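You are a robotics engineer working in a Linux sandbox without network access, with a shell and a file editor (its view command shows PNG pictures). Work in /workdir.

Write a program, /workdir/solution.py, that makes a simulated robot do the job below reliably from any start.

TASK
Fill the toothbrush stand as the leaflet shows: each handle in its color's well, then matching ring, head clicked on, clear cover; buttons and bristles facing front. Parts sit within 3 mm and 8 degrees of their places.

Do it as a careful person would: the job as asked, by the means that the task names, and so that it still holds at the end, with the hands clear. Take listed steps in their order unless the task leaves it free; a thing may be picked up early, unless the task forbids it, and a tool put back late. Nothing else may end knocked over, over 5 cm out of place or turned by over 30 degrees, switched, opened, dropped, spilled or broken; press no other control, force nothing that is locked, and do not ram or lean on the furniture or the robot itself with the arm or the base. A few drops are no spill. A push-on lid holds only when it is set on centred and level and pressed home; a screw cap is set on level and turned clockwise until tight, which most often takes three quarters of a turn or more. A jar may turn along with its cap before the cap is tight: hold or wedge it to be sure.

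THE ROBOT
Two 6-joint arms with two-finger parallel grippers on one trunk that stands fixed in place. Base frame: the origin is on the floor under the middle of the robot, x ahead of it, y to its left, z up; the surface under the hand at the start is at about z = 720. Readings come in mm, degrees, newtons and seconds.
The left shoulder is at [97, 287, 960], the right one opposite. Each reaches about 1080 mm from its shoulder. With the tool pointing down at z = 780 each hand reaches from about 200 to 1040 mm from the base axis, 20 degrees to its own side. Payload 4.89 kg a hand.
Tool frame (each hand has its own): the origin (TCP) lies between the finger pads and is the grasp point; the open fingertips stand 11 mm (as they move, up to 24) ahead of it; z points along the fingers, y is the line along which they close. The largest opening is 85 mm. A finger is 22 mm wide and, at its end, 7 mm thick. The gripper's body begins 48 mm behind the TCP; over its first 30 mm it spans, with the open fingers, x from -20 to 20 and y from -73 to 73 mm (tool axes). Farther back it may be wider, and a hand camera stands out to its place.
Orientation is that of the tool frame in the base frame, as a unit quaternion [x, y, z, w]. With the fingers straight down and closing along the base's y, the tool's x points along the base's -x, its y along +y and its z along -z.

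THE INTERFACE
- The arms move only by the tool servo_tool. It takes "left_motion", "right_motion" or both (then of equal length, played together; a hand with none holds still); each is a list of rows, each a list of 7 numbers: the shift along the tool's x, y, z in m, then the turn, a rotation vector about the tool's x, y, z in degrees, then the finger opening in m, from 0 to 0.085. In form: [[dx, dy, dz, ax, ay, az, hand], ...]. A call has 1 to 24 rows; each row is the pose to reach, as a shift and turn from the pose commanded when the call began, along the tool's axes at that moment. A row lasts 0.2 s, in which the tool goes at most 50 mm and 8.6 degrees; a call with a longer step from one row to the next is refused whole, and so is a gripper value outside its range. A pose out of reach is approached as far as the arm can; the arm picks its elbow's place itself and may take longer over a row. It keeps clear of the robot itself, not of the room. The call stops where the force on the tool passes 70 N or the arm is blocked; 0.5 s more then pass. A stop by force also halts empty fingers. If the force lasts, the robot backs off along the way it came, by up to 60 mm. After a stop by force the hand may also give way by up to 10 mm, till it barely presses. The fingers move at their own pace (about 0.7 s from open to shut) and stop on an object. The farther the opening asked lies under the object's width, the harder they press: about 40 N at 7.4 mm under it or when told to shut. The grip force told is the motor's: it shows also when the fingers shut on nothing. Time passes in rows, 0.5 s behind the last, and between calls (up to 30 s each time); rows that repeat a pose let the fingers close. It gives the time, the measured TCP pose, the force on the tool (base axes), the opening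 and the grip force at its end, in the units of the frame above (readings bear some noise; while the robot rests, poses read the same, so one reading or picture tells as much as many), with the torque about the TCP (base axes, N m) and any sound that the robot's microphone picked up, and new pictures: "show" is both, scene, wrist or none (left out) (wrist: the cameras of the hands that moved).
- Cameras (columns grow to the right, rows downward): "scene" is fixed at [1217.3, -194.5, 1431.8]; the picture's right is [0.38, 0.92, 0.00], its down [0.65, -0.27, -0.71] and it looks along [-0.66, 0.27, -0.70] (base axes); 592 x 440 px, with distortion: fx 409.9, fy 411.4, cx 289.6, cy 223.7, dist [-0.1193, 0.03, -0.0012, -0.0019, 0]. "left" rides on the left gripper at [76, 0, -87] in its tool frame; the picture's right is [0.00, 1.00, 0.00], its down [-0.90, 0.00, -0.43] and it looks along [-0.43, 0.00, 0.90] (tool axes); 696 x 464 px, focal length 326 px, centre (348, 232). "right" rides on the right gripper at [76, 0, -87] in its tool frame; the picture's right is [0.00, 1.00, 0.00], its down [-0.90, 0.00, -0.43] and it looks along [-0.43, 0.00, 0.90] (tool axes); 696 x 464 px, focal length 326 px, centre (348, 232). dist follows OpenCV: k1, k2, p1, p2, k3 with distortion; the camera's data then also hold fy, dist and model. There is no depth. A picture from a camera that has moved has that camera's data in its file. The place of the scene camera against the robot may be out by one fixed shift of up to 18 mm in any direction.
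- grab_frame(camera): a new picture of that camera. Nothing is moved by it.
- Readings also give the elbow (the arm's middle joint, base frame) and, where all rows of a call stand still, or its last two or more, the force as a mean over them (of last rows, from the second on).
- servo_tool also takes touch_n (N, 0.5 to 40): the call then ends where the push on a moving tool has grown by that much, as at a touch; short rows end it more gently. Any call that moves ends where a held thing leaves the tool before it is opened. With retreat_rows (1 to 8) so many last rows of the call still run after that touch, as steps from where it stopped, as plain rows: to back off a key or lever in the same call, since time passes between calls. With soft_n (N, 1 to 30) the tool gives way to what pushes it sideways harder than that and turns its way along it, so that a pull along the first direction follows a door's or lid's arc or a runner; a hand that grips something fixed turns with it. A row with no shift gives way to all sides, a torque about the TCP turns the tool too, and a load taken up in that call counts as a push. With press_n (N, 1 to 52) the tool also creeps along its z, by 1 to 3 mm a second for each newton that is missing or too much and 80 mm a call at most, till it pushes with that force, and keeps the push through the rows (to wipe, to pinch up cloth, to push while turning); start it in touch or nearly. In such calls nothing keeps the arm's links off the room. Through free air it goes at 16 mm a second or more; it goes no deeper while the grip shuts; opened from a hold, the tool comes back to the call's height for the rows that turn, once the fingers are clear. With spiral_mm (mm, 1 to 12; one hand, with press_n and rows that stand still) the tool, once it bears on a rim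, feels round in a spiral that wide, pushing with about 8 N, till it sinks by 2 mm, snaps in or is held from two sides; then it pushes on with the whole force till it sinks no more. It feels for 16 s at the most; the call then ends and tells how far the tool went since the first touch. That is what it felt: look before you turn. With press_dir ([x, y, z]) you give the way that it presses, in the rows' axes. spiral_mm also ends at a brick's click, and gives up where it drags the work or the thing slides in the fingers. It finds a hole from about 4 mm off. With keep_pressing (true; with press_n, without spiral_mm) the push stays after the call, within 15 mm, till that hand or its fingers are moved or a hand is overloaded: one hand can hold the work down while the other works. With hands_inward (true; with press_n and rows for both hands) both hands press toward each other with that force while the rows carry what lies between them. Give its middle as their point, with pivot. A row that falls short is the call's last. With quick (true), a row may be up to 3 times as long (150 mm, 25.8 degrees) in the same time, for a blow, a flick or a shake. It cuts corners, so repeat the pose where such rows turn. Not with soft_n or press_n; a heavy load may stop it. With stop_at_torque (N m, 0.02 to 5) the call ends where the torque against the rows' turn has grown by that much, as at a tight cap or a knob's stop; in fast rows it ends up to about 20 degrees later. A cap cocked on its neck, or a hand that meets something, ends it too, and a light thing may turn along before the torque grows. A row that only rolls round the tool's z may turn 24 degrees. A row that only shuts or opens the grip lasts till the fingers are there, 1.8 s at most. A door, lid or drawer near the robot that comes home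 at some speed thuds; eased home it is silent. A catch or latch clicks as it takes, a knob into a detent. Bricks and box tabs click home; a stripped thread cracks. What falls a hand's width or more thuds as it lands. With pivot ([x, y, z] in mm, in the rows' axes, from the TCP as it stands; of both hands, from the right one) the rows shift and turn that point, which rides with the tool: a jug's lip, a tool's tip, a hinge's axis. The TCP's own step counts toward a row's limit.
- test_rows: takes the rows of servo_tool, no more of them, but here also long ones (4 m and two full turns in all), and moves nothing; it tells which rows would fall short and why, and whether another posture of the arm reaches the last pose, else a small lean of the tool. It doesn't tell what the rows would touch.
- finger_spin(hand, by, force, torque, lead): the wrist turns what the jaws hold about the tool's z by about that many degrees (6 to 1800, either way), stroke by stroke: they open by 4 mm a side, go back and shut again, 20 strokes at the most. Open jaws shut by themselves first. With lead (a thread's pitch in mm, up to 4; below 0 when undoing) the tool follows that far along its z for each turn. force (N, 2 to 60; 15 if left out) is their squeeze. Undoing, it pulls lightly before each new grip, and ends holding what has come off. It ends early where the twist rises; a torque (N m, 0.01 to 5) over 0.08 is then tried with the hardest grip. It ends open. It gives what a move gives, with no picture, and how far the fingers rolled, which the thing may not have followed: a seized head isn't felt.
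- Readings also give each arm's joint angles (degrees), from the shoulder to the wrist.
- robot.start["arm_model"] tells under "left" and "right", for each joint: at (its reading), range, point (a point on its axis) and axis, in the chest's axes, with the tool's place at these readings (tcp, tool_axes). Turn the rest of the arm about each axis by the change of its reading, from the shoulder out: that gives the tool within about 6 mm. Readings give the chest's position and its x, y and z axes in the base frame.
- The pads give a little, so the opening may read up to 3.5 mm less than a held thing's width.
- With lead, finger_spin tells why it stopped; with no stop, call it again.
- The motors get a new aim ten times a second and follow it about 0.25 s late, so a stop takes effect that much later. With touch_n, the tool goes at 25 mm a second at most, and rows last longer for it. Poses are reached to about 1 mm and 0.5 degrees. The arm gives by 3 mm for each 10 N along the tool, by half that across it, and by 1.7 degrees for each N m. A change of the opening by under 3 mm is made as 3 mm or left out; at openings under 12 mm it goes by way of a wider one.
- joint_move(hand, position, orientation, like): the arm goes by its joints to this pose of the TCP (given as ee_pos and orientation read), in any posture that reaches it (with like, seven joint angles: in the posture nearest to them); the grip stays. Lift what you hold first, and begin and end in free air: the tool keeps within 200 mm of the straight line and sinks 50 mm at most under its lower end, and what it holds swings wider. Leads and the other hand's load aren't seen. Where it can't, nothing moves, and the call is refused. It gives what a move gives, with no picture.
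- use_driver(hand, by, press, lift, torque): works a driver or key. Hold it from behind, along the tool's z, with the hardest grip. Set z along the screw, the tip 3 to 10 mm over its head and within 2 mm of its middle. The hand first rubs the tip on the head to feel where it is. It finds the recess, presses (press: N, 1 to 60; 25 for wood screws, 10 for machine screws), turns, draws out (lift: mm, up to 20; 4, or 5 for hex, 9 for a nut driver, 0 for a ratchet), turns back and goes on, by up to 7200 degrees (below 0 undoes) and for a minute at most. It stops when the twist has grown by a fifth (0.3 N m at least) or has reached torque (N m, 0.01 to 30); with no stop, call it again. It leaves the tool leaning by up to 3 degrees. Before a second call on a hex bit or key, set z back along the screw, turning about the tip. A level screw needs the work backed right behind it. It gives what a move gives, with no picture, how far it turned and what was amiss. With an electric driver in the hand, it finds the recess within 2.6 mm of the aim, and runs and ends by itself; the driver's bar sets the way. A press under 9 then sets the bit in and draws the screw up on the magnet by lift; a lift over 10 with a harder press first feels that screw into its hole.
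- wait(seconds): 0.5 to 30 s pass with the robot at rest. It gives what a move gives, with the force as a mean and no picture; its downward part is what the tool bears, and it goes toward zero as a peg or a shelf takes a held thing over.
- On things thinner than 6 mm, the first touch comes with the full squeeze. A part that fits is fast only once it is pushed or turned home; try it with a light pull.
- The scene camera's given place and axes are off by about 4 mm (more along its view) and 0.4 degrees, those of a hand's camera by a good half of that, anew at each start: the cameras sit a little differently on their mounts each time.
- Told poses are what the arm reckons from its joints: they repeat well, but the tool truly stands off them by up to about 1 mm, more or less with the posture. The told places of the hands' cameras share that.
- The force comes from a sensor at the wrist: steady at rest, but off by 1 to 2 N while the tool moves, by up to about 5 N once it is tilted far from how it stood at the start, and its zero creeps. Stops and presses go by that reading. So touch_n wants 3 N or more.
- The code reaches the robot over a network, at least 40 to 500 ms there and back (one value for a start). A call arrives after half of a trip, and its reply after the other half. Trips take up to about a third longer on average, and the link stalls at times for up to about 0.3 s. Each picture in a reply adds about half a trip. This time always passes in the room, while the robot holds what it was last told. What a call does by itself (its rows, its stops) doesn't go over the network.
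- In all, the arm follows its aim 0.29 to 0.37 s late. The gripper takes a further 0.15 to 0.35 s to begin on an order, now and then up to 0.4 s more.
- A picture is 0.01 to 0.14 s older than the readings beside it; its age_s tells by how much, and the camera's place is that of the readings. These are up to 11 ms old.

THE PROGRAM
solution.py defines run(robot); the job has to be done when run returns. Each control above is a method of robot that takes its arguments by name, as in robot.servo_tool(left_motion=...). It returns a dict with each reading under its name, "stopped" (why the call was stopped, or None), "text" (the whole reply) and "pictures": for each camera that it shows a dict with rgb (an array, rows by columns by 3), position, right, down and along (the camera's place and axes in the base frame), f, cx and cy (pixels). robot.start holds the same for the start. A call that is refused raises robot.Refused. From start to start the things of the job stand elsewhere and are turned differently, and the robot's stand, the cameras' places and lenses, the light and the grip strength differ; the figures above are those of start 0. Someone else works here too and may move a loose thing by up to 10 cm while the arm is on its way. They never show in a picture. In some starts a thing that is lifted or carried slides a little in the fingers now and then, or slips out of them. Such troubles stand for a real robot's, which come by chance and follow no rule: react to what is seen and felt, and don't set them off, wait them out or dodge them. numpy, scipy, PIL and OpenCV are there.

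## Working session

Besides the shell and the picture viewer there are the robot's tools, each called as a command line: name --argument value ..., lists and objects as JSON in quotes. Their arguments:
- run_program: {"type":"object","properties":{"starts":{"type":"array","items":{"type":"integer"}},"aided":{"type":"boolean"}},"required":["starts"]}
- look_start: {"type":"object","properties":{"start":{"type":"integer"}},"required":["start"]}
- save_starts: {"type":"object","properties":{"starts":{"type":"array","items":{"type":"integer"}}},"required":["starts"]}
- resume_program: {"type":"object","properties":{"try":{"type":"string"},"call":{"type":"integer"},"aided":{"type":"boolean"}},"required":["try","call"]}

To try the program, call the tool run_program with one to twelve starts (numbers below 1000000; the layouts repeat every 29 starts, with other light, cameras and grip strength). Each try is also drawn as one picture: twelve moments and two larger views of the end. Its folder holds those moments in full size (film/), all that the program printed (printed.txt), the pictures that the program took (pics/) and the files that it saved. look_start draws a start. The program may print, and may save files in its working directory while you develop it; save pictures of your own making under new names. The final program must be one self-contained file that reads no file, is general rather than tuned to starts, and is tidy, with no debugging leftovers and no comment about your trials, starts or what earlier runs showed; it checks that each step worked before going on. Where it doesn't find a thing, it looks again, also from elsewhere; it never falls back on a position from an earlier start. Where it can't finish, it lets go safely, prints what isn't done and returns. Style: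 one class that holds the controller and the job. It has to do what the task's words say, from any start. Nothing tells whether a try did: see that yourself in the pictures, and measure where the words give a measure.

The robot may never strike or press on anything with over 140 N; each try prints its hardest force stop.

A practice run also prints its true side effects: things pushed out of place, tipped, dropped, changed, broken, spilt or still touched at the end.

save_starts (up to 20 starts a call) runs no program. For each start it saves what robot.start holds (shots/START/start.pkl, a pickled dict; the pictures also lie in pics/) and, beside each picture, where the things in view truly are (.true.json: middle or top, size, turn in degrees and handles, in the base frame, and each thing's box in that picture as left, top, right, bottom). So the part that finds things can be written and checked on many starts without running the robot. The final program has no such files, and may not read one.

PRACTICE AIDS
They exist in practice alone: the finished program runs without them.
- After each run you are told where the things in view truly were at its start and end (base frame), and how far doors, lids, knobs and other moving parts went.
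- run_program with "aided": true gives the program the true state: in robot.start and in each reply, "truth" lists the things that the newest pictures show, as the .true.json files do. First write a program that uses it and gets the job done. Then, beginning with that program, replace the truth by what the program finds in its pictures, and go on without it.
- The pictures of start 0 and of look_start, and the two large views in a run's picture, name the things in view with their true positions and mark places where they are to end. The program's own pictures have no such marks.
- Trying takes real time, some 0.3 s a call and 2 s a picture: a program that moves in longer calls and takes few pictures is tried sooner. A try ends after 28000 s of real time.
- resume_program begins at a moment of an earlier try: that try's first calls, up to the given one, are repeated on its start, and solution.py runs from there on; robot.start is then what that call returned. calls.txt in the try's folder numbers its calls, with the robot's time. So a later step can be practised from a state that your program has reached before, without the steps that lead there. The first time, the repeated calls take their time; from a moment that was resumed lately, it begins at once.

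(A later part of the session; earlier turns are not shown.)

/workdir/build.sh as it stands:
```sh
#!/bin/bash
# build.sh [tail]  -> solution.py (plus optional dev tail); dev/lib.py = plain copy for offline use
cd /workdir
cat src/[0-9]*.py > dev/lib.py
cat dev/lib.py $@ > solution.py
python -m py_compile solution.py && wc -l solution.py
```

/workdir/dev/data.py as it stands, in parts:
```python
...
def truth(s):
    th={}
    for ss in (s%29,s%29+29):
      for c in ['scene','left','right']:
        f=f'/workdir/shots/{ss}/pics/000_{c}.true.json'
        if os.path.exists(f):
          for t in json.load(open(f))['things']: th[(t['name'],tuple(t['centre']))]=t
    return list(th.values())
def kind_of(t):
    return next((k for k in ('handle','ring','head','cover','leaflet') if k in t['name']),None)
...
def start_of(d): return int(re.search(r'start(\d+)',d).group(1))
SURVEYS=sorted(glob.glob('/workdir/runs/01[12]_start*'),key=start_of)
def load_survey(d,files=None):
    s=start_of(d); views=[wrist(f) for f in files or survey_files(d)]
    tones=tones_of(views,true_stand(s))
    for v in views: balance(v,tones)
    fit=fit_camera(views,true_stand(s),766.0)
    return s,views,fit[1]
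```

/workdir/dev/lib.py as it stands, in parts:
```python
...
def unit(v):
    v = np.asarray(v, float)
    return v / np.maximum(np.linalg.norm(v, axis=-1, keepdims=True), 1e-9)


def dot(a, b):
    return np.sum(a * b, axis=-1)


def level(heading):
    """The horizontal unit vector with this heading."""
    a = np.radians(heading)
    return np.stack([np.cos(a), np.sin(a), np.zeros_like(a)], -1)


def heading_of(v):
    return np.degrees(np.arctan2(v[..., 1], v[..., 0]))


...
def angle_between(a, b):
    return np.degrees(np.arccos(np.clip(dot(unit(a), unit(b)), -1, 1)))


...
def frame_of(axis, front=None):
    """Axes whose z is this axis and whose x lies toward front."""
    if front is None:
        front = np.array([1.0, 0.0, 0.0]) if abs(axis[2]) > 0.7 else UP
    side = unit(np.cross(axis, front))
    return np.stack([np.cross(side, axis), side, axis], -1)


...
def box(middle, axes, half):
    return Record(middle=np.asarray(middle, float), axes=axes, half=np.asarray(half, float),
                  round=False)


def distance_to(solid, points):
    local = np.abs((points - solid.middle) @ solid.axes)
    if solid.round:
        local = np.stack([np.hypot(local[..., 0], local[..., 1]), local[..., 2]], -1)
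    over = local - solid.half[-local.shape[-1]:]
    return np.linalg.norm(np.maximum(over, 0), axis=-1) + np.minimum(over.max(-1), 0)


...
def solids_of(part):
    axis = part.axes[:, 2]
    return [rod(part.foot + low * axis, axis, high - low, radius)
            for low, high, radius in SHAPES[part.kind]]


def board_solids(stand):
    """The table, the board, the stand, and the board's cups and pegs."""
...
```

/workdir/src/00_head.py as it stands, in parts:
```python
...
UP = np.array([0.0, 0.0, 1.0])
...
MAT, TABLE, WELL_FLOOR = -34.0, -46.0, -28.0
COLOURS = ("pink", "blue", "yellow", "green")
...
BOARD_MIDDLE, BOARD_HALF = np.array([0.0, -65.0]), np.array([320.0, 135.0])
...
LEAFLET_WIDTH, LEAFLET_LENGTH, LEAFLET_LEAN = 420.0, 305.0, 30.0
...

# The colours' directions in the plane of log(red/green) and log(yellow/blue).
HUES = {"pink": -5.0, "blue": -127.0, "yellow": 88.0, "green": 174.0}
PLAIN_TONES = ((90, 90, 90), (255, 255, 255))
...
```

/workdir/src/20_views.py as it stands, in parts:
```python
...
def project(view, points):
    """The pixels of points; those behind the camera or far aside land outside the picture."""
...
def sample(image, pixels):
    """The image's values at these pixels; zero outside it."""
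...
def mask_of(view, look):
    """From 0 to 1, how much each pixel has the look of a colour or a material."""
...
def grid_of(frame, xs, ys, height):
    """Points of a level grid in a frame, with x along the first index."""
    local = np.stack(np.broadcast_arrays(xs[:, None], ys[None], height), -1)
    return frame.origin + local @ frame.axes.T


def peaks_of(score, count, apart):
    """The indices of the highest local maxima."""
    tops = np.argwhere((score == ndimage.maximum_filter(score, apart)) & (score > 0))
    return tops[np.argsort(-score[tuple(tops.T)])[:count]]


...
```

View /workdir/pics/m.png

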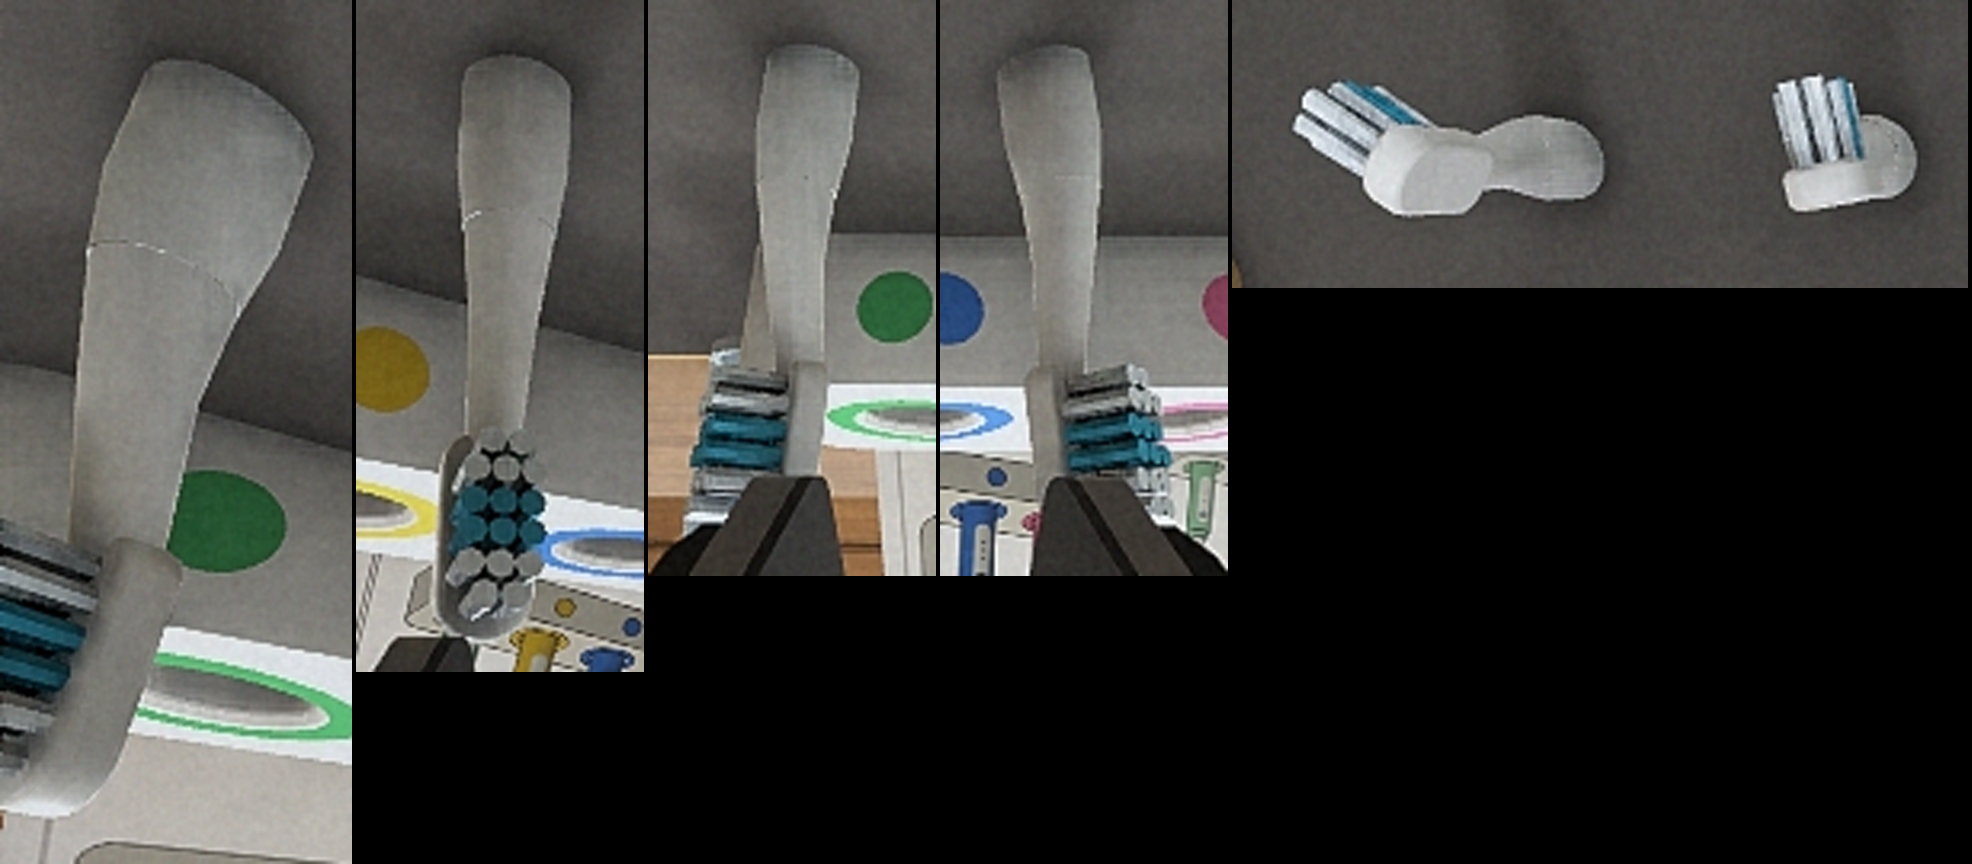

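View /workdir/pics/m2.png

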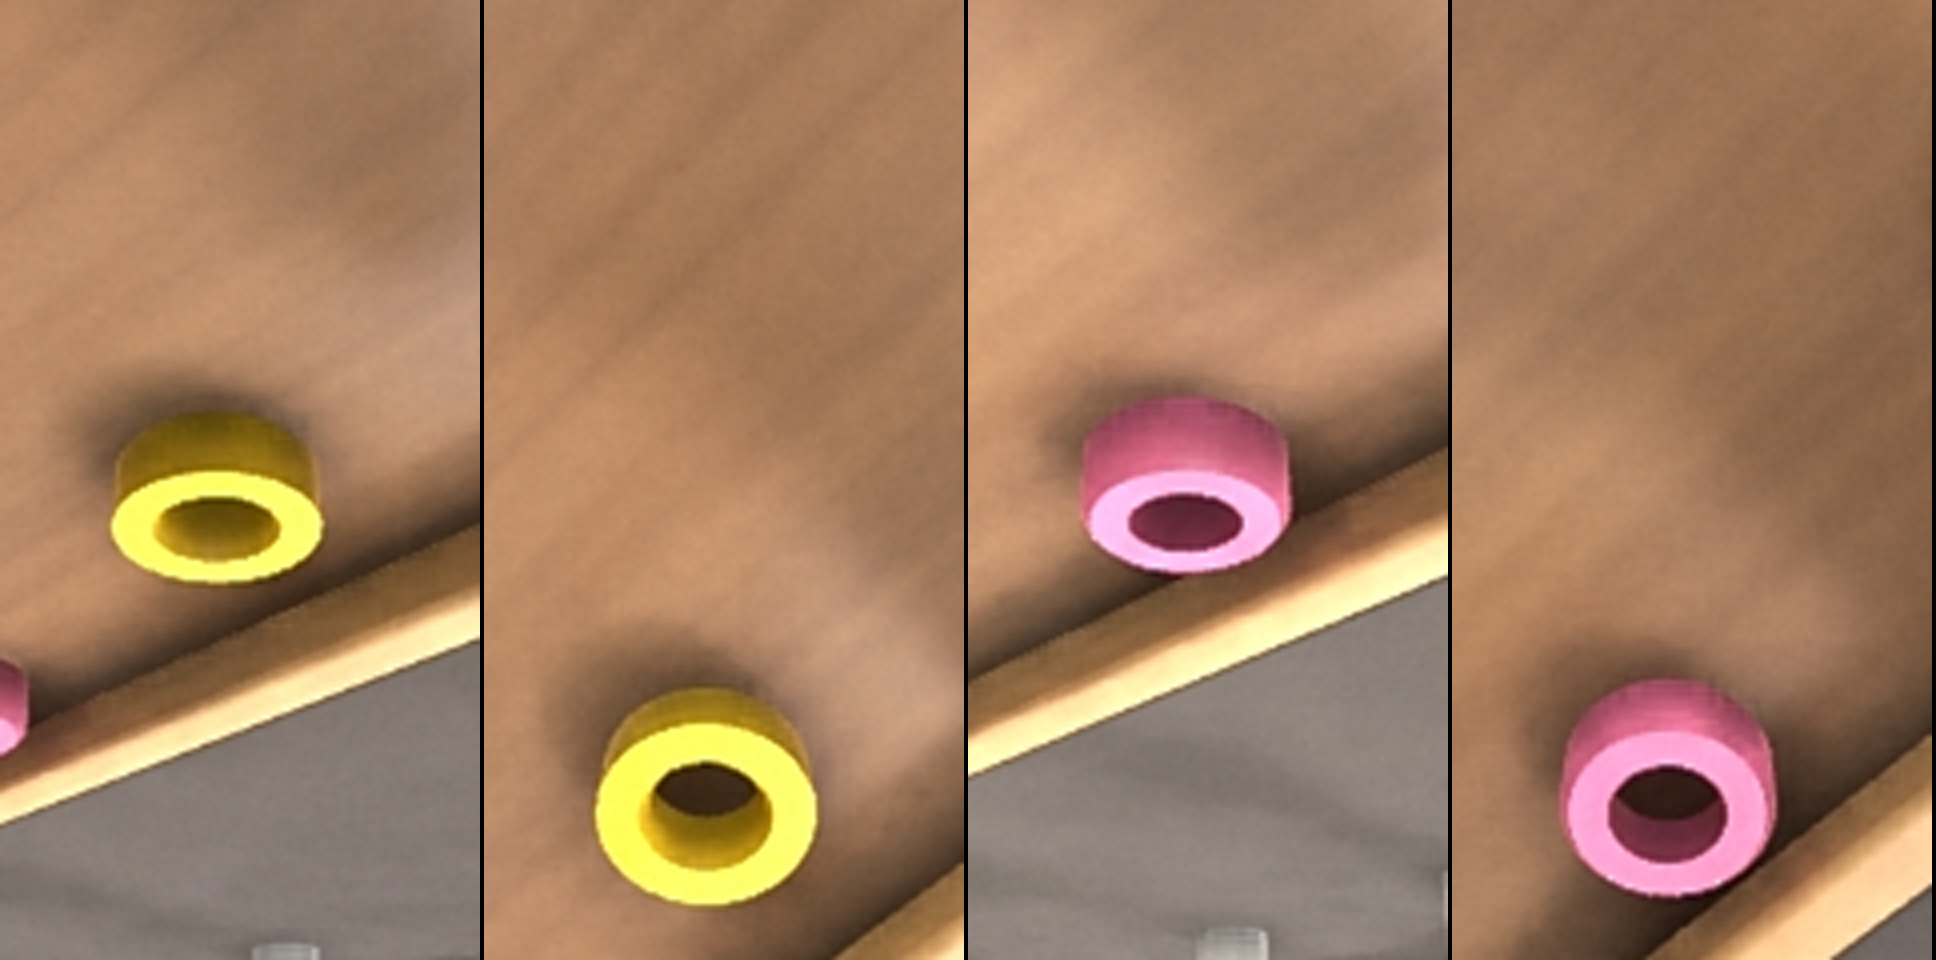

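```bash
cd /workdir; cat > src/30_parts.py <<'EOF'


# ---------------------------------------------------------------- finding things

def climb(score, guesses, spread, rounds=9):
    """The row of values with the highest score, by a shrinking search round the best guesses."""
    noise = np.random.default_rng(0)
    for count in range(rounds + 1):
        scores = score(guesses)
        best = guesses[np.argsort(-scores)[:max(2, 12 - 2 * count)]]
        guesses = np.vstack([best, np.repeat(best, 300 // len(best), axis=0)])
        guesses[len(best):] += noise.normal(size=guesses[len(best):].shape) * spread * 0.72 ** count
    return best[0], scores.max()


def seen_share(views, look, points):
    """For sets of points, the share that has this look, over all views that show them."""
    total, count = 0.0, 0.0
    for view in views:
        pixels = project(view, points)
        free = sample(view.free, pixels)
        total, count = total + sample(mask_of(view, look), pixels) * free, count + free
    return total / (count + 0.4)


def find_leaflet(views, stand):
    """The leaflet that leans behind the board, as a solid."""
    lean = np.radians(LEAFLET_LEAN)
    rim = [(x, 0.0, 0.0, -1.0) for x in np.linspace(-200, 200, 13)]
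    rim += [(side * LEAFLET_WIDTH / 2, up, side, 0.0) for side in (-1, 1) for up in range(10, 200, 30)]
    rim = np.array(rim)

    def frames(values):
        across, back = level(values[:, 2]), level(values[:, 2] + 90)
        slope = np.sin(lean) * back + np.cos(lean) * UP
        feet = np.column_stack([values[:, :2], np.full(len(values), TABLE)])
        return stand.origin + feet @ stand.axes.T, stand.axes @ np.stack([across, slope], -1)

    def score(values):
        feet, axes = frames(values)
        inside, outside = (
            seen_share(views, "paper", feet[:, None] + np.vstack(
                [rim[:, :2] + side * gap * rim[:, 2:] for gap in (4, 12, 30)]) @ axes.transpose(0, 2, 1))
            for side in (-1, 1))
        return (inside - outside).mean(1)

    guesses = np.array(list(product(range(-300, 301, 40), range(100, 321, 20), range(-32, 33, 8))), float)
    best, plain = climb(score, guesses, np.array([20.0, 10.0, 4.0]))
    (foot,), (axes,) = frames(best[None])
    axes = np.column_stack([axes, np.cross(*axes.T)])
    half = np.array([LEAFLET_WIDTH / 2 + 2, LEAFLET_LENGTH / 2, 50])
    return box(foot + axes @ (0, half[1], 1.5 - half[2]), axes, half) if plain > 0.15 else None


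def look_of(part):
    return part.colour or part.kind


def likeness(views, kind, look, middles, axes):
    """How well bodies of this kind, with these middles and axes, match the views."""
    length, radius = BODIES[kind]
    along, around = np.array([(s, t) for s in (-0.9, -0.45, 0, 0.45, 0.9) for t in (90, -90)]
                             + [(s, t + 90 - 90 * s) for s in (-1, 1) for t in (-50, 0, 50)]).T
    spine = middles[:, None] + (along * length / 2)[:, None] * axes[:, None]
    total, count = 0.0, 0.0
    for view in views:
        sight = unit(middles - view.position)
        side = unit(np.cross(axes, sight) + 1e-7)
        lengthwise = np.cos(np.radians(around))[:, None] * np.cross(sight, side)[:, None]
        sideways = np.sin(np.radians(around))[:, None] * side[:, None]
        rim = spine + radius * (abs(dot(axes, sight))[:, None, None] * lengthwise + sideways)
        margins = np.array([-0.25, -0.55, 0.25, 0.55])[:, None, None, None] * radius
        pixels = project(view, rim + margins * (lengthwise + sideways))
        mask, free = sample(mask_of(view, look), pixels), sample(view.free, pixels).min(0)
        total += dot(mask[:2].mean(0) * (1 - 0.75 * mask[2:].mean(0)), free) / len(along)
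        count += free.mean(1)
    return total / (count + 0.4)


def find_part(views, kind, colour, places, votes):
    """The body of this kind that best explains the votes for its look, or None."""
    length, radius = BODIES[kind]
    crowd = ndimage.gaussian_filter(votes ** 2, (radius + length / 8) / 2.5 / VOXEL) * (votes > 0.15)
    spots = places[tuple(peaks_of(crowd, 14, 5).T)]
    if len(spots) == 0:
        return None
    leans = np.vstack([np.tile(UP, (3, 1)), level(np.arange(0, 180, 15.0)),
                       unit(level(np.arange(0, 360, 30.0)) + 0.6 * UP)])
    guesses = np.array([np.r_[spot, lean] for spot in spots for lean in leans])

    def score(values):
        free = sample_space(votes, places, values[:, :3]) >= 0
        return free * likeness(views, kind, colour or kind, values[:, :3], unit(values[:, 3:]))

    best, plain = climb(score, guesses, np.r_[[4 + length / 14] * 3, [0.16] * 3])
    axis = unit(best[3:]) * np.sign(best[5])
    part = Record(kind=kind, colour=colour, foot=best[:3] - axis * length / 2, axes=frame_of(axis),
                  plain=plain)
    return part


def sample_space(values, places, points):
    steps = np.array([places[1, 0, 0], places[0, 1, 0], places[0, 0, 1]]) - places[0, 0, 0]
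    indices = (points - places[0, 0, 0]) @ np.linalg.inv(steps)
    return ndimage.map_coordinates(values, indices.T, order=0, cval=-1)


def find_parts(views, stand, wanted, solids):
    """Searches the space over the table, outside the solids, for parts of these kinds and colours."""
    xs, ys = np.arange(-480, 481, VOXEL), np.arange(-380, 341, VOXEL)
    places = np.stack([grid_of(stand, xs, ys, TABLE + up) for up in np.arange(4, 110, VOXEL)], 2)
    votes = {look: seen_share(views, look, places) for look in {colour or kind for kind, colour in wanted}}

    def rule_out(solid, gap):
        reach = abs(solid.axes) @ solid.half + gap
        near = (abs(places - solid.middle) < reach).all(-1)
        near[near] = distance_to(solid, places[near]) < gap
        for vote in votes.values():
            vote[near] = -1

    for solid in solids:
        rule_out(solid, 2.0)
    found = []
    for kind, colour in wanted:
        part = find_part(views, kind, colour, places, votes[colour or kind])
        if part:
            found.append(part)
            for solid in solids_of(part):
                rule_out(solid, 7.0)
    return found
EOF
python - <<'EOF'
s=open('src/00_head.py').read()
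s=s.replace('''
# The colours' directions''','''# The length and radius of what shows each part's look, and the step of the search for it.
BODIES = {"handle": (115.0, 13.5), "ring": (8.0, 10.25), "head": (72.0, 5.5), "cover": (86.0, 13.25)}
VOXEL = 6.0

# The colours' directions''')
open('src/00_head.py','w').write(s)
s=open('src/30_parts.py').read()
s=s.replace("(votes ** 2, (radius","(np.maximum(votes, 0) ** 2, (radius")
open('src/30_parts.py','w').write(s)
EOF
./build.sh; cd dev; cat >> data.py <<'EOF'
def middle_of(p):
    return p.foot+p.axes[:,2]*{'handle':70.5,'ring':4,'head':36,'cover':43}[p.kind]
def match(p,th):
    c=[t for t in th if kind_of(t)==p.kind and (not p.colour or t['name'].startswith(p.colour))]
    return min(c,key=lambda t:np.linalg.norm(t['centre']-middle_of(p))) if c else None
WANTED=[('handle',c) for c in COLOURS]+[('cover',None)]*4+[('head',None)]*4+[('ring',c) for c in COLOURS]
EOF
cat > t_find.py <<'EOF'
from data import *
for d in SURVEYS:
    s,views,st=load_survey(d); th=truth(s); t0=time.time()
    L=find_leaflet(views,st); t1=time.time()
    foot=L.middle-L.axes@[0,L.half[1],1.5-L.half[2]]
    tl=[t for t in th if kind_of(t)=='leaflet']
    yaw=heading_of(L.axes[:,0])
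    print('==',s,'leaflet',(foot+96.5*level(yaw+90))[:2],round(yaw,1),[(t['centre'],t['yaw']) for t in tl])
    parts=find_parts(views,st,WANTED,board_solids(st)+[L])
    for k in BODIES:
        o=[]
        for p in parts:
            if p.kind==k:
                t=match(p,th)
                o.append(f"{p.plain:.2f} d{np.linalg.norm(middle_of(p)-t['centre']):.0f} T{angle_between(p.axes[:,2],UP):.0f}/{t['tilt']}" if t else '?')
        print('  ',k,' | '.join(o))
    print('   t',round(t1-t0,1),round(time.time()-t1,1))
EOF
python t_find.py
```

```text
796 solution.py
== 0 leaflet [620.43 352.09] 2.1 []
   handle 0.69 d13 T1/0 | 0.66 d20 T1/0 | 0.66 d10 T1/0 | 0.64 d28 T2/0
   ring 0.78 d6 T49/0 | 0.85 d1 T53/0 | 0.88 d1 T11/0 | 0.78 d5 T77/0
   head 0.37 d277 T70/0 | 0.36 d281 T66/0 | 0.37 d301 T47/0 | 0.34 d420 T78/0
   cover 0.88 d3 T1/0 | 0.77 d2 T1/0 | 0.68 d1 T0/0 | 0.56 d51 T14/0
   t 0.3 2.7
== 3 leaflet [644.04 210.41] -15.3 []
   handle 0.63 d14 T1/0 | 0.63 d19 T0/0 | 0.66 d10 T3/0 | 0.63 d28 T2/0
   ring 0.90 d3 T11/0 | 0.87 d3 T44/0 | 0.86 d2 T34/180 | 0.77 d1 T5/0
   head 0.43 d250 T89/0 | 0.37 d319 T64/0 | 0.38 d278 T15/0 | 0.39 d334 T73/0
   cover 0.83 d2 T2/0 | 0.80 d4 T3/0 | 0.69 d2 T1/0 | 0.54 d1 T2/0
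   t 0.2 2.6
== 5 leaflet [602.65 308.94] -1.9 []
   handle 0.65 d14 T2/0 | 0.68 d20 T0/0 | 0.66 d12 T2/0 | 0.60 d29 T3/0
   ring 0.92 d2 T34/180 | 0.93 d0 T9/0 | 0.87 d2 T34/53 | 0.77 d1 T3/0
   head 0.37 d299 T73/0 | 0.37 d310 T81/0 | 0.33 d434 T50/0 | 0.39 d277 T14/0
   cover 0.85 d3 T1/0 | 0.81 d2 T76/74 | 0.68 d3 T2/0 | 0.72 d2 T1/0
   t 0.2 2.7
== 10 leaflet [681.5  282.29] 4.5 []
   handle 0.66 d14 T2/0 | 0.69 d20 T0/0 | 0.66 d11 T3/0 | 0.61 d29 T2/0
   ring 0.92 d1 T53/54 | 0.92 d1 T9/0 | 0.87 d5 T41/0 | 0.79 d6 T81/0
   head 0.40 d290 T64/0 | 0.36 d291 T56/0 | 0.35 d295 T79/0 | 0.36 d313 T57/0
   cover 0.88 d2 T1/0 | 0.73 d2 T85/90 | 0.73 d2 T86/90 | 0.67 d375 T43/0
   t 0.2 2.4
== 12 leaflet [620.13 277.92] 8.4 []
   handle 0.66 d14 T1/0 | 0.68 d21 T1/0 | 0.65 d10 T2/0 | 0.61 d20 T3/0
   ring 0.88 d2 T12/0 | 0.92 d1 T58/42 | 0.87 d5 T51/0 | 0.76 d5 T80/0
   head 0.41 d79 T63/0 | 0.40 d300 T68/0 | 0.39 d114 T49/0 | 0.40 d76 T74/0
   cover 0.91 d2 T2/0 | 0.89 d3 T0/0 | 0.84 d4 T1/0 | 0.76 d3 T72/70
   t 0.2 2.0
== 14 leaflet [709.13 394.56] -0.8 []
   handle 0.70 d15 T0/0 | 0.67 d19 T0/0 | 0.67 d11 T1/0 | 0.64 d24 T3/0
   ring 0.88 d1 T5/0 | 0.90 d1 T16/0 | 0.90 d1 T15/0 | 0.76 d1 T8/0
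   head 0.37 d266 T89/0 | 0.34 d284 T83/0 | 0.34 d436 T89/0 | 0.33 d432 T88/0
   cover 0.84 d3 T70/68 | 0.81 d2 T63/64 | 0.73 d3 T2/0 | 0.71 d2 T3/0
   t 0.2 2.0
== 18 leaflet [820.04 253.4 ] -2.8 []
   handle 0.67 d11 T2/0 | 0.68 d17 T1/0 | 0.68 d11 T3/0 | 0.62 d25 T3/0
   ring 0.90 d3 T15/180 | 0.92 d2 T30/0 | 0.90 d2 T3/0 | 0.81 d1 T5/0
   head 0.45 d274 T10/0 | 0.39 d328 T44/0 | 0.41 d284 T66/0 | 0.36 d273 T15/0
   cover 0.81 d2 T89/86 | 0.83 d2 T72/71 | 0.75 d3 T79/90 | 0.67 d3 T2/0
   t 0.2 1.9
== 19 leaflet [750.68 314.04] -3.5 []
   handle 0.64 d12 T2/0 | 0.64 d20 T2/0 | 0.62 d11 T2/0 | 0.59 d28 T5/0
   ring 0.77 d6 T41/0 | 0.80 d4 T10/0 | 0.86 d2 T47/53 | 0.85 d1 T61/47
   head 0.41 d285 T36/0 | 0.38 d273 T59/0 | 0.39 d302 T19/0 | 0.44 d309 T22/0
   cover 0.79 d3 T90/81 | 0.80 d10 T65/90 | 0.79 d2 T1/0 | 0.60 d406 T49/90
   t 0.1 1.7
== 20 leaflet [642.61 280.48] 0.6 []
   handle 0.65 d14 T1/0 | 0.68 d20 T0/0 | 0.64 d10 T2/0 | 0.64 d21 T2/0
   ring 0.79 d6 T60/0 | 0.91 d1 T39/0 | 0.83 d2 T20/0 | 0.77 d1 T5/0
   head 0.34 d254 T83/0 | 0.33 d432 T8/0 | 0.34 d409 T84/0 | 0.32 d382 T82/0
   cover 0.88 d3 T1/0 | 0.84 d0 T2/0 | 0.78 d1 T57/57 | 0.69 d1 T89/90
   t 0.2 2.0
== 21 leaflet [659.86 309.43] -6.9 []
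   handle 0.63 d14 T1/0 | 0.66 d17 T1/0 | 0.61 d11 T2/0 | 0.62 d24 T1/0
   ring 0.94 d2 T54/53 | 0.85 d3 T36/0 | 0.71 d3 T33/0 | 0.77 d3 T4/0
   head 0.40 d326 T5/0 | 0.38 d296 T58/0 | 0.35 d281 T53/0 | 0.37 d298 T67/0
   cover 0.83 d4 T2/0 | 0.73 d3 T1/0 | 0.63 d2 T1/0 | 0.62 d4 T84/90
   t 0.2 2.0
== 25 leaflet [327.96 627.99] 54.9 []
   handle 0.67 d13 T2/0 | 0.65 d20 T1/0 | 0.66 d10 T2/0 | 0.62 d28 T2/0
   ring 0.86 d2 T55/0 | 0.91 d2 T36/0 | 0.89 d2 T8/0 | 0.79 d1 T6/0
   head 0.36 d284 T73/0 | 0.39 d282 T62/0 | 0.41 d326 T19/0 | 0.38 d325 T54/0
   cover 0.91 d2 T1/0 | 0.79 d3 T88/90 | 0.79 d1 T2/0 | 0.77 d2 T87/90
   t 0.2 1.9
== 26 leaflet [603.18 304.65] 15.1 [([604.0, 306.0, 853.0], 15.0)]
   handle 0.65 d14 T2/0 | 0.66 d20 T1/0 | 0.66 d11 T2/0 | 0.60 d26 T1/0
   ring 0.90 d1 T7/0 | 0.92 d2 T35/0 | 0.86 d1 T37/49 | 0.75 d4 T13/0
   head 0.39 d259 T72/0 | 0.35 d298 T64/0 | 0.37 d267 T79/0 | 0.37 d269 T65/0
   cover 0.79 d3 T1/0 | 0.70 d2 T78/90 | 0.68 d144 T89/90 | 0.60 d157 T56/90
   t 0.2 2.1
```

```bash
cd /workdir/dev; cat > t_mask.py <<'EOF'
from data import *
rows=[]
for s,k in ((10,0),(10,6),(19,0),(26,1)):
    d=[d for d in SURVEYS if start_of(d)==s][0]
    s,views,st=load_survey(d); v=views[k]
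    rows.append(np.hstack([v.rgb[...,::-1]]+[np.dstack([mask_of(v,m)*255*(.3+.7*v.free)]*3) for m in ('cover','head')]))
cv2.imwrite('/workdir/pics/m.png',np.uint8(np.vstack(rows)))
EOF
python t_mask.py
```

```text
(no output)
```

View /workdir/pics/m.png

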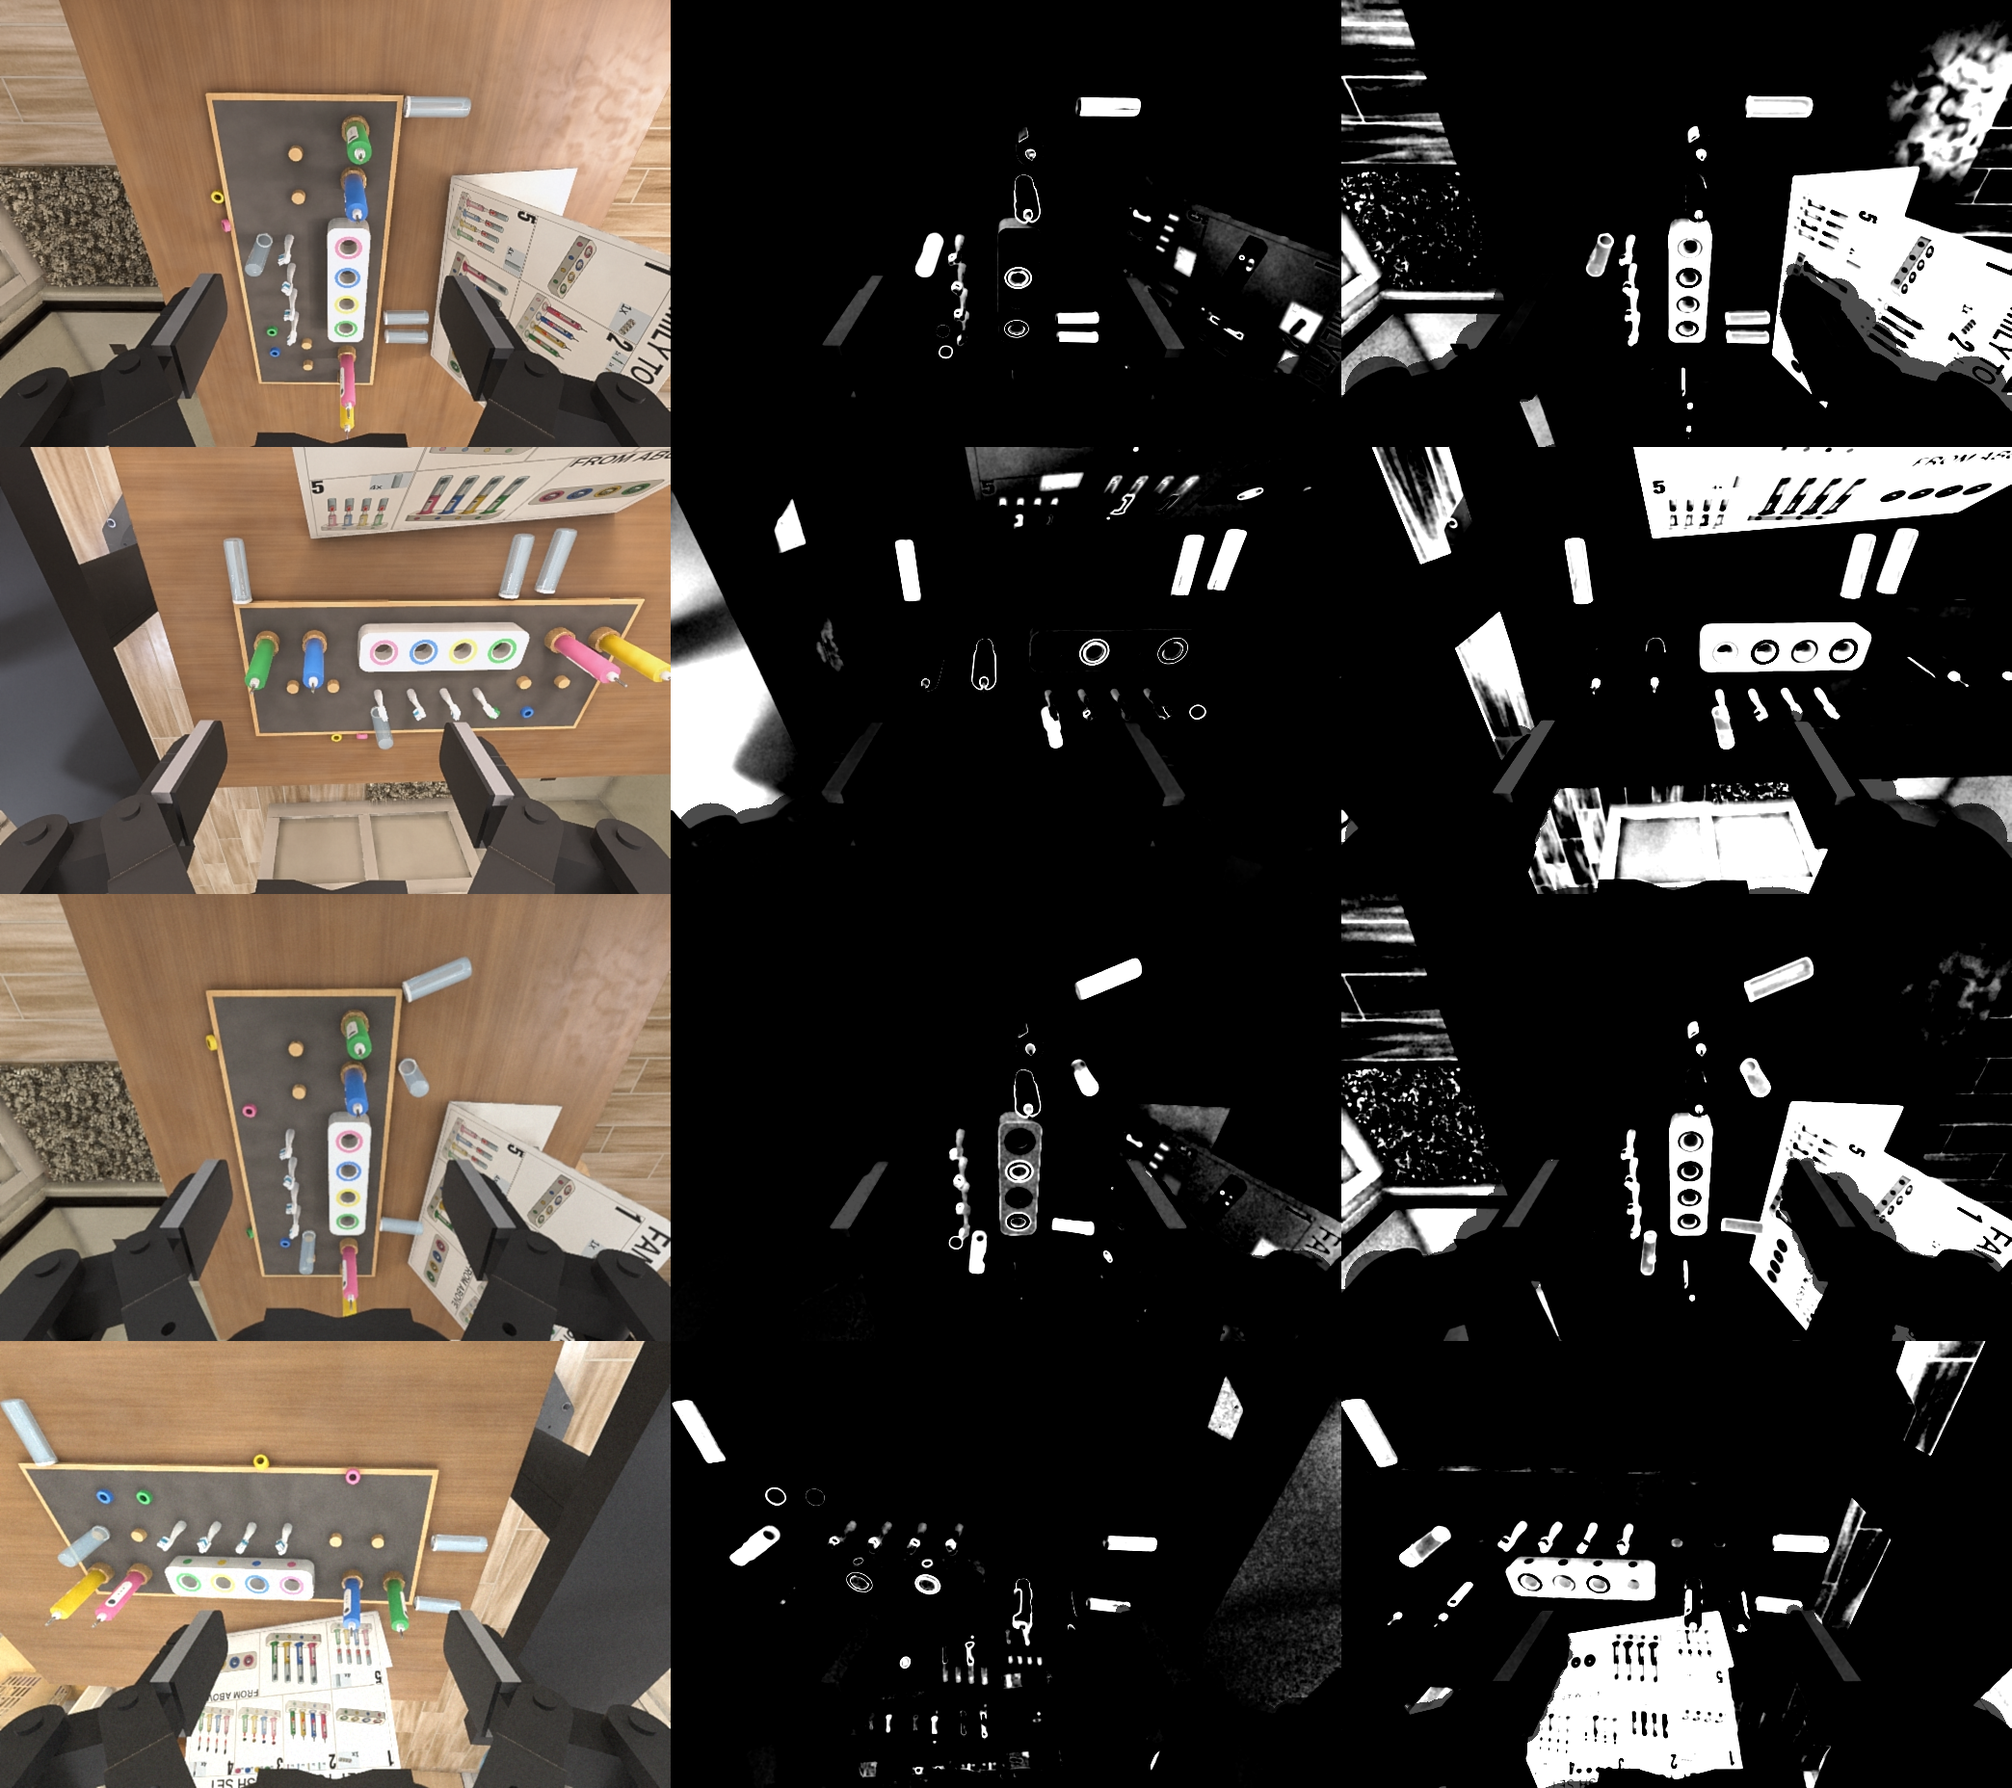

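```bash
cd /workdir; python - <<'EOF'
s=open('src/30_parts.py').read()
i=s.index("def seen_share"); j=s.index("def find_leaflet")
s=s[:i]+'''def seen_share(views, masks, points):
    """For each mask (one image a view), how much of it the views have at these points."""
    total, count = 0.0, 1.0
    for view, mask in zip(views, masks):
        pixels = project(view, points)
        free = sample(view.free, pixels)
        total, count = total + sample(mask, pixels) * free, count + free
    return total / count


'''+s[j:]
s=s.replace('''seen_share(views, "paper", feet''','''seen_share(views, paper, feet''').replace('''    rim = np.array(rim)
''','''    rim, paper = np.array(rim), [mask_of(view, "paper") for view in views]
''')
s=s.replace("    return total / (count + 0.4)\n\n\ndef find_part(","    return total / (count + 0.8)\n\n\ndef find_part(")
i=s.index("def find_part(")
s=s[:i]+'''def support_under(stand, points):
    """The height of the table, the mat, the stand's top or a well's floor under these points."""
    x, y, _ = np.moveaxis((points - stand.origin) @ stand.axes, -1, 0)
    in_well = np.hypot(abs(abs(x) - 62) - 31, y) < 8
    on_stand = (abs(x) < 134) & (abs(y) < 34)
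    on_board = (abs(x - BOARD_MIDDLE[0]) < BOARD_HALF[0]) & (abs(y - BOARD_MIDDLE[1]) < BOARD_HALF[1])
    return stand.origin[2] + np.select([in_well, on_stand, on_board], [WELL_FLOOR, 0, MAT], TABLE)


def height_over(stand, kind, middles, axes):
    """How far bodies with these middles and axes float over what lies under their lowest point."""
    length, radius = BODIES[kind]
    rise = axes[..., 2:]
    lowest = middles - np.sign(rise) * axes * length / 2 - radius * unit(UP - rise * axes + 1e-4)
    return lowest[..., 2] - support_under(stand, np.where(abs(rise) > 0.95, middles, lowest))


def find_part(views, stand, kind, colour, places, votes):
    """The body of this kind that best explains the votes for its look, or None."""
    length, radius = BODIES[kind]
    crowd = ndimage.gaussian_filter(np.maximum(votes, 0) ** 3, (radius + length / 8) / 2.5 / VOXEL)
    spots = places[tuple(peaks_of(crowd * (votes > 0.15), 14, 5).T)]
    leans = np.vstack([np.tile(UP, (3, 1)), level(np.arange(0, 180, 15.0)),
                       unit(level(np.arange(0, 360, 30.0)) + 0.6 * UP)])

    def score(values):
        middles, axes = values[:, :3], unit(values[:, 3:])
        cells = (middles - places[0, 0, 0]) @ stand.axes / VOXEL
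        allowed = ndimage.map_coordinates(votes, cells.T, order=0, mode="nearest") >= 0
        return (allowed * likeness(views, kind, colour or kind, middles, axes)
                - np.minimum(abs(height_over(stand, kind, middles, axes)), 30) / 100)

    if len(spots) == 0:
        return None
    guesses = np.array([np.r_[spot, lean] for spot in spots for lean in leans])
    best, plain = climb(score, guesses, np.r_[[4 + length / 14] * 3, [0.16] * 3])
    axis = unit(best[3:]) * np.sign(best[5])
    part = Record(kind=kind, colour=colour, foot=best[:3] - axis * length / 2, axes=frame_of(axis),
                  plain=plain)
    return part


def find_parts(views, stand, wanted, solids):
    """Searches the space over the table, outside the solids, for parts of these kinds and colours."""
    xs, ys = np.arange(-480, 481, VOXEL), np.arange(-380, 341, VOXEL)
    places = np.stack([grid_of(stand, xs, ys, TABLE + up) for up in np.arange(4, 110, VOXEL)], 2)
    votes = {}
    for look in {colour or kind for kind, colour in wanted}:
        wider = np.ones((17, 17) if look == "head" else (41, 41), np.uint8)
        narrow = [cv2.morphologyEx(mask_of(view, look), cv2.MORPH_TOPHAT, wider) for view in views]
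        votes[look] = seen_share(views, narrow, places)

    def rule_out(solid, gap):
        near = (abs(places - solid.middle) < abs(solid.axes) @ solid.half + gap).all(-1)
        near[near] = distance_to(solid, places[near]) < gap
        for vote in votes.values():
            vote[near] = -1

    for solid in solids:
        rule_out(solid, 1.0)
    found = []
    for kind, colour in wanted:
        part = find_part(views, stand, kind, colour, places, votes[colour or kind])
        if part:
            found.append(part)
            for solid in solids_of(part):
                rule_out(solid, 7.0)
    return found
'''
open('src/30_parts.py','w').write(s)
EOF
./build.sh; cd dev; python t_find.py | grep -v '^   t'
```

```text
813 solution.py
== 0 leaflet [620.62 351.98] 2.1 []
   handle 0.60 d1 T3/0 | 0.46 d0 T2/0 | 0.59 d1 T7/0 | 0.47 d2 T4/0
   ring 0.71 d7 T36/0 | 0.79 d1 T2/0 | 0.81 d1 T7/0 | 0.73 d0 T2/0
   head 0.67 d3 T2/0 | 0.47 d254 T73/0 | 0.67 d2 T3/0 | 0.37 d103 T90/0
   cover 0.81 d2 T1/0 | 0.72 d2 T1/0 | 0.63 d0 T1/0 | 0.46 d5 T13/0
== 3 leaflet [644.4  210.14] -15.3 []
   handle 0.52 d1 T4/0 | 0.42 d12 T0/0 | 0.59 d1 T3/0 | 0.44 d2 T4/0
   ring 0.84 d2 T11/0 | 0.77 d2 T1/0 | 0.78 d5 T29/180 | 0.73 d1 T3/0
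   head 0.49 d265 T73/0 | 0.67 d3 T2/0 | 0.41 d129 T90/0 | 0.40 d333 T48/0
   cover 0.76 d2 T2/0 | 0.63 d3 T0/0 | 0.75 d1 T3/0 | 0.50 d1 T2/0
== 5 leaflet [603.13 308.87] -1.9 []
   handle 0.56 d0 T4/0 | 0.47 d14 T1/0 | 0.59 d2 T3/0 | 0.46 d3 T12/0
   ring 0.87 d3 T18/180 | 0.86 d1 T5/0 | 0.80 d2 T51/53 | 0.73 d1 T2/0
   head 0.43 d258 T70/0 | 0.67 d3 T2/0 | 0.44 d128 T90/0 | 0.35 d103 T90/0
   cover 0.78 d1 T1/0 | 0.76 d2 T73/74 | 0.67 d1 T1/0 | 0.63 d2 T1/0
== 10 leaflet [681.57 282.37] 4.5 []
   handle 0.55 d2 T5/0 | 0.46 d13 T1/0 | 0.58 d1 T3/0 | 0.47 d5 T11/0
   ring 0.86 d2 T55/54 | 0.87 d1 T4/0 | 0.80 d6 T40/0 | 0.75 d2 T6/0
   head 0.68 d2 T2/0 | 0.64 d3 T1/0 | 0.61 d3 T3/0 | 0.46 d284 T75/0
   cover 0.82 d1 T1/0 | 0.67 d1 T90/90 | 0.68 d2 T89/90 | 0.55 d19 T62/90
== 12 leaflet [620.17 277.66] 8.4 []
   handle 0.56 d1 T3/0 | 0.48 d9 T0/0 | 0.58 d2 T4/0 | 0.46 d3 T8/0
   ring 0.81 d2 T10/0 | 0.86 d1 T46/42 | 0.79 d6 T42/0 | 0.71 d5 T27/0
   head 0.55 d0 T6/0 | 0.47 d277 T73/0 | 0.54 d3 T2/0 | 0.49 d3 T1/0
   cover 0.85 d1 T2/0 | 0.82 d1 T0/0 | 0.77 d1 T1/0 | 0.70 d2 T69/70
== 14 leaflet [709.1  394.63] -0.7 []
   handle 0.60 d2 T1/0 | 0.46 d2 T2/0 | 0.59 d1 T2/0 | 0.45 d1 T6/0
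   ring 0.83 d1 T3/0 | 0.84 d1 T1/0 | 0.84 d1 T6/0 | 0.72 d2 T6/0
   head 0.67 d3 T2/0 | 0.66 d4 T2/0 | 0.42 d248 T51/0 | 0.37 d94 T47/0
   cover 0.77 d3 T62/64 | 0.65 d2 T3/0 | 0.79 d4 T69/68 | 0.66 d2 T1/0
== 18 leaflet [820.48 253.48] -2.8 []
   handle 0.57 d1 T4/0 | 0.50 d2 T3/0 | 0.61 d1 T4/0 | 0.49 d3 T2/0
   ring 0.82 d2 T10/180 | 0.86 d2 T2/0 | 0.85 d1 T4/0 | 0.76 d1 T4/0
   head 0.69 d3 T2/0 | 0.46 d262 T21/0 | 0.65 d1 T4/0 | 0.40 d264 T18/0
   cover 0.77 d2 T69/71 | 0.75 d2 T86/86 | 0.66 d3 T88/90 | 0.60 d4 T2/0
== 19 leaflet [750.51 313.94] -3.4 []
   handle 0.53 d2 T4/0 | 0.43 d19 T14/0 | 0.56 d1 T3/0 | 0.45 d5 T12/0
   ring 0.70 d7 T40/0 | 0.75 d4 T19/0 | 0.80 d3 T29/53 | 0.78 d0 T57/47
   head 0.43 d264 T76/0 | 0.63 d2 T3/0 | 0.39 d116 T66/0 | 0.43 d114 T67/0
   cover 0.70 d3 T82/81 | 0.73 d1 T0/0 | 0.65 d17 T65/90 | 0.52 d1 T3/0
== 20 leaflet [643.38 280.15] 0.9 []
   handle 0.56 d1 T5/0 | 0.46 d14 T2/0 | 0.59 d1 T4/0 | 0.45 d3 T5/0
   ring 0.74 d6 T26/0 | 0.85 d1 T2/0 | 0.78 d3 T14/0 | 0.73 d1 T4/0
   head 0.44 d230 T67/0 | 0.44 d129 T89/0 | 0.38 d113 T70/0 | 0.65 d1 T3/0
   cover 0.81 d2 T1/0 | 0.78 d1 T1/0 | 0.74 d1 T56/57 | 0.63 d1 T90/90
== 21 leaflet [659.91 309.11] -6.8 []
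   handle 0.52 d3 T5/0 | 0.45 d12 T1/0 | 0.55 d1 T6/0 | 0.45 d0 T4/0
   ring 0.89 d2 T54/53 | 0.74 d3 T1/0 | 0.58 d3 T26/0 | 0.73 d3 T9/0
   head 0.48 d260 T74/0 | 0.66 d3 T2/0 | 0.40 d267 T55/0 | 0.41 d297 T77/0
   cover 0.78 d2 T3/0 | 0.67 d3 T1/0 | 0.59 d1 T1/0 | 0.56 d4 T90/90
== 25 leaflet [327.81 627.79] 54.9 []
   handle 0.57 d2 T2/0 | 0.50 d3 T5/0 | 0.58 d2 T2/0 | 0.45 d1 T5/0
   ring 0.80 d4 T18/0 | 0.85 d1 T2/0 | 0.84 d2 T3/0 | 0.74 d1 T2/0
   head 0.43 d263 T68/0 | 0.64 d3 T2/0 | 0.38 d113 T62/0 | 0.62 d2 T5/0
   cover 0.85 d1 T1/0 | 0.72 d2 T89/90 | 0.74 d1 T1/0 | 0.72 d2 T88/90
== 26 leaflet [603.72 304.68] 15.2 [([604.0, 306.0, 853.0], 15.0)]
   handle 0.55 d2 T6/0 | 0.43 d3 T7/0 | 0.59 d1 T2/0 | 0.46 d5 T12/0
   ring 0.84 d2 T7/0 | 0.85 d0 T0/0 | 0.79 d1 T0/49 | 0.71 d3 T16/0
   head 0.40 d247 T73/0 | 0.66 d2 T3/0 | 0.66 d2 T2/0 | 0.43 d255 T21/0
   cover 0.73 d2 T1/0 | 0.56 d18 T90/90 | 0.62 d144 T89/90 | 0.54 d157 T60/90
```

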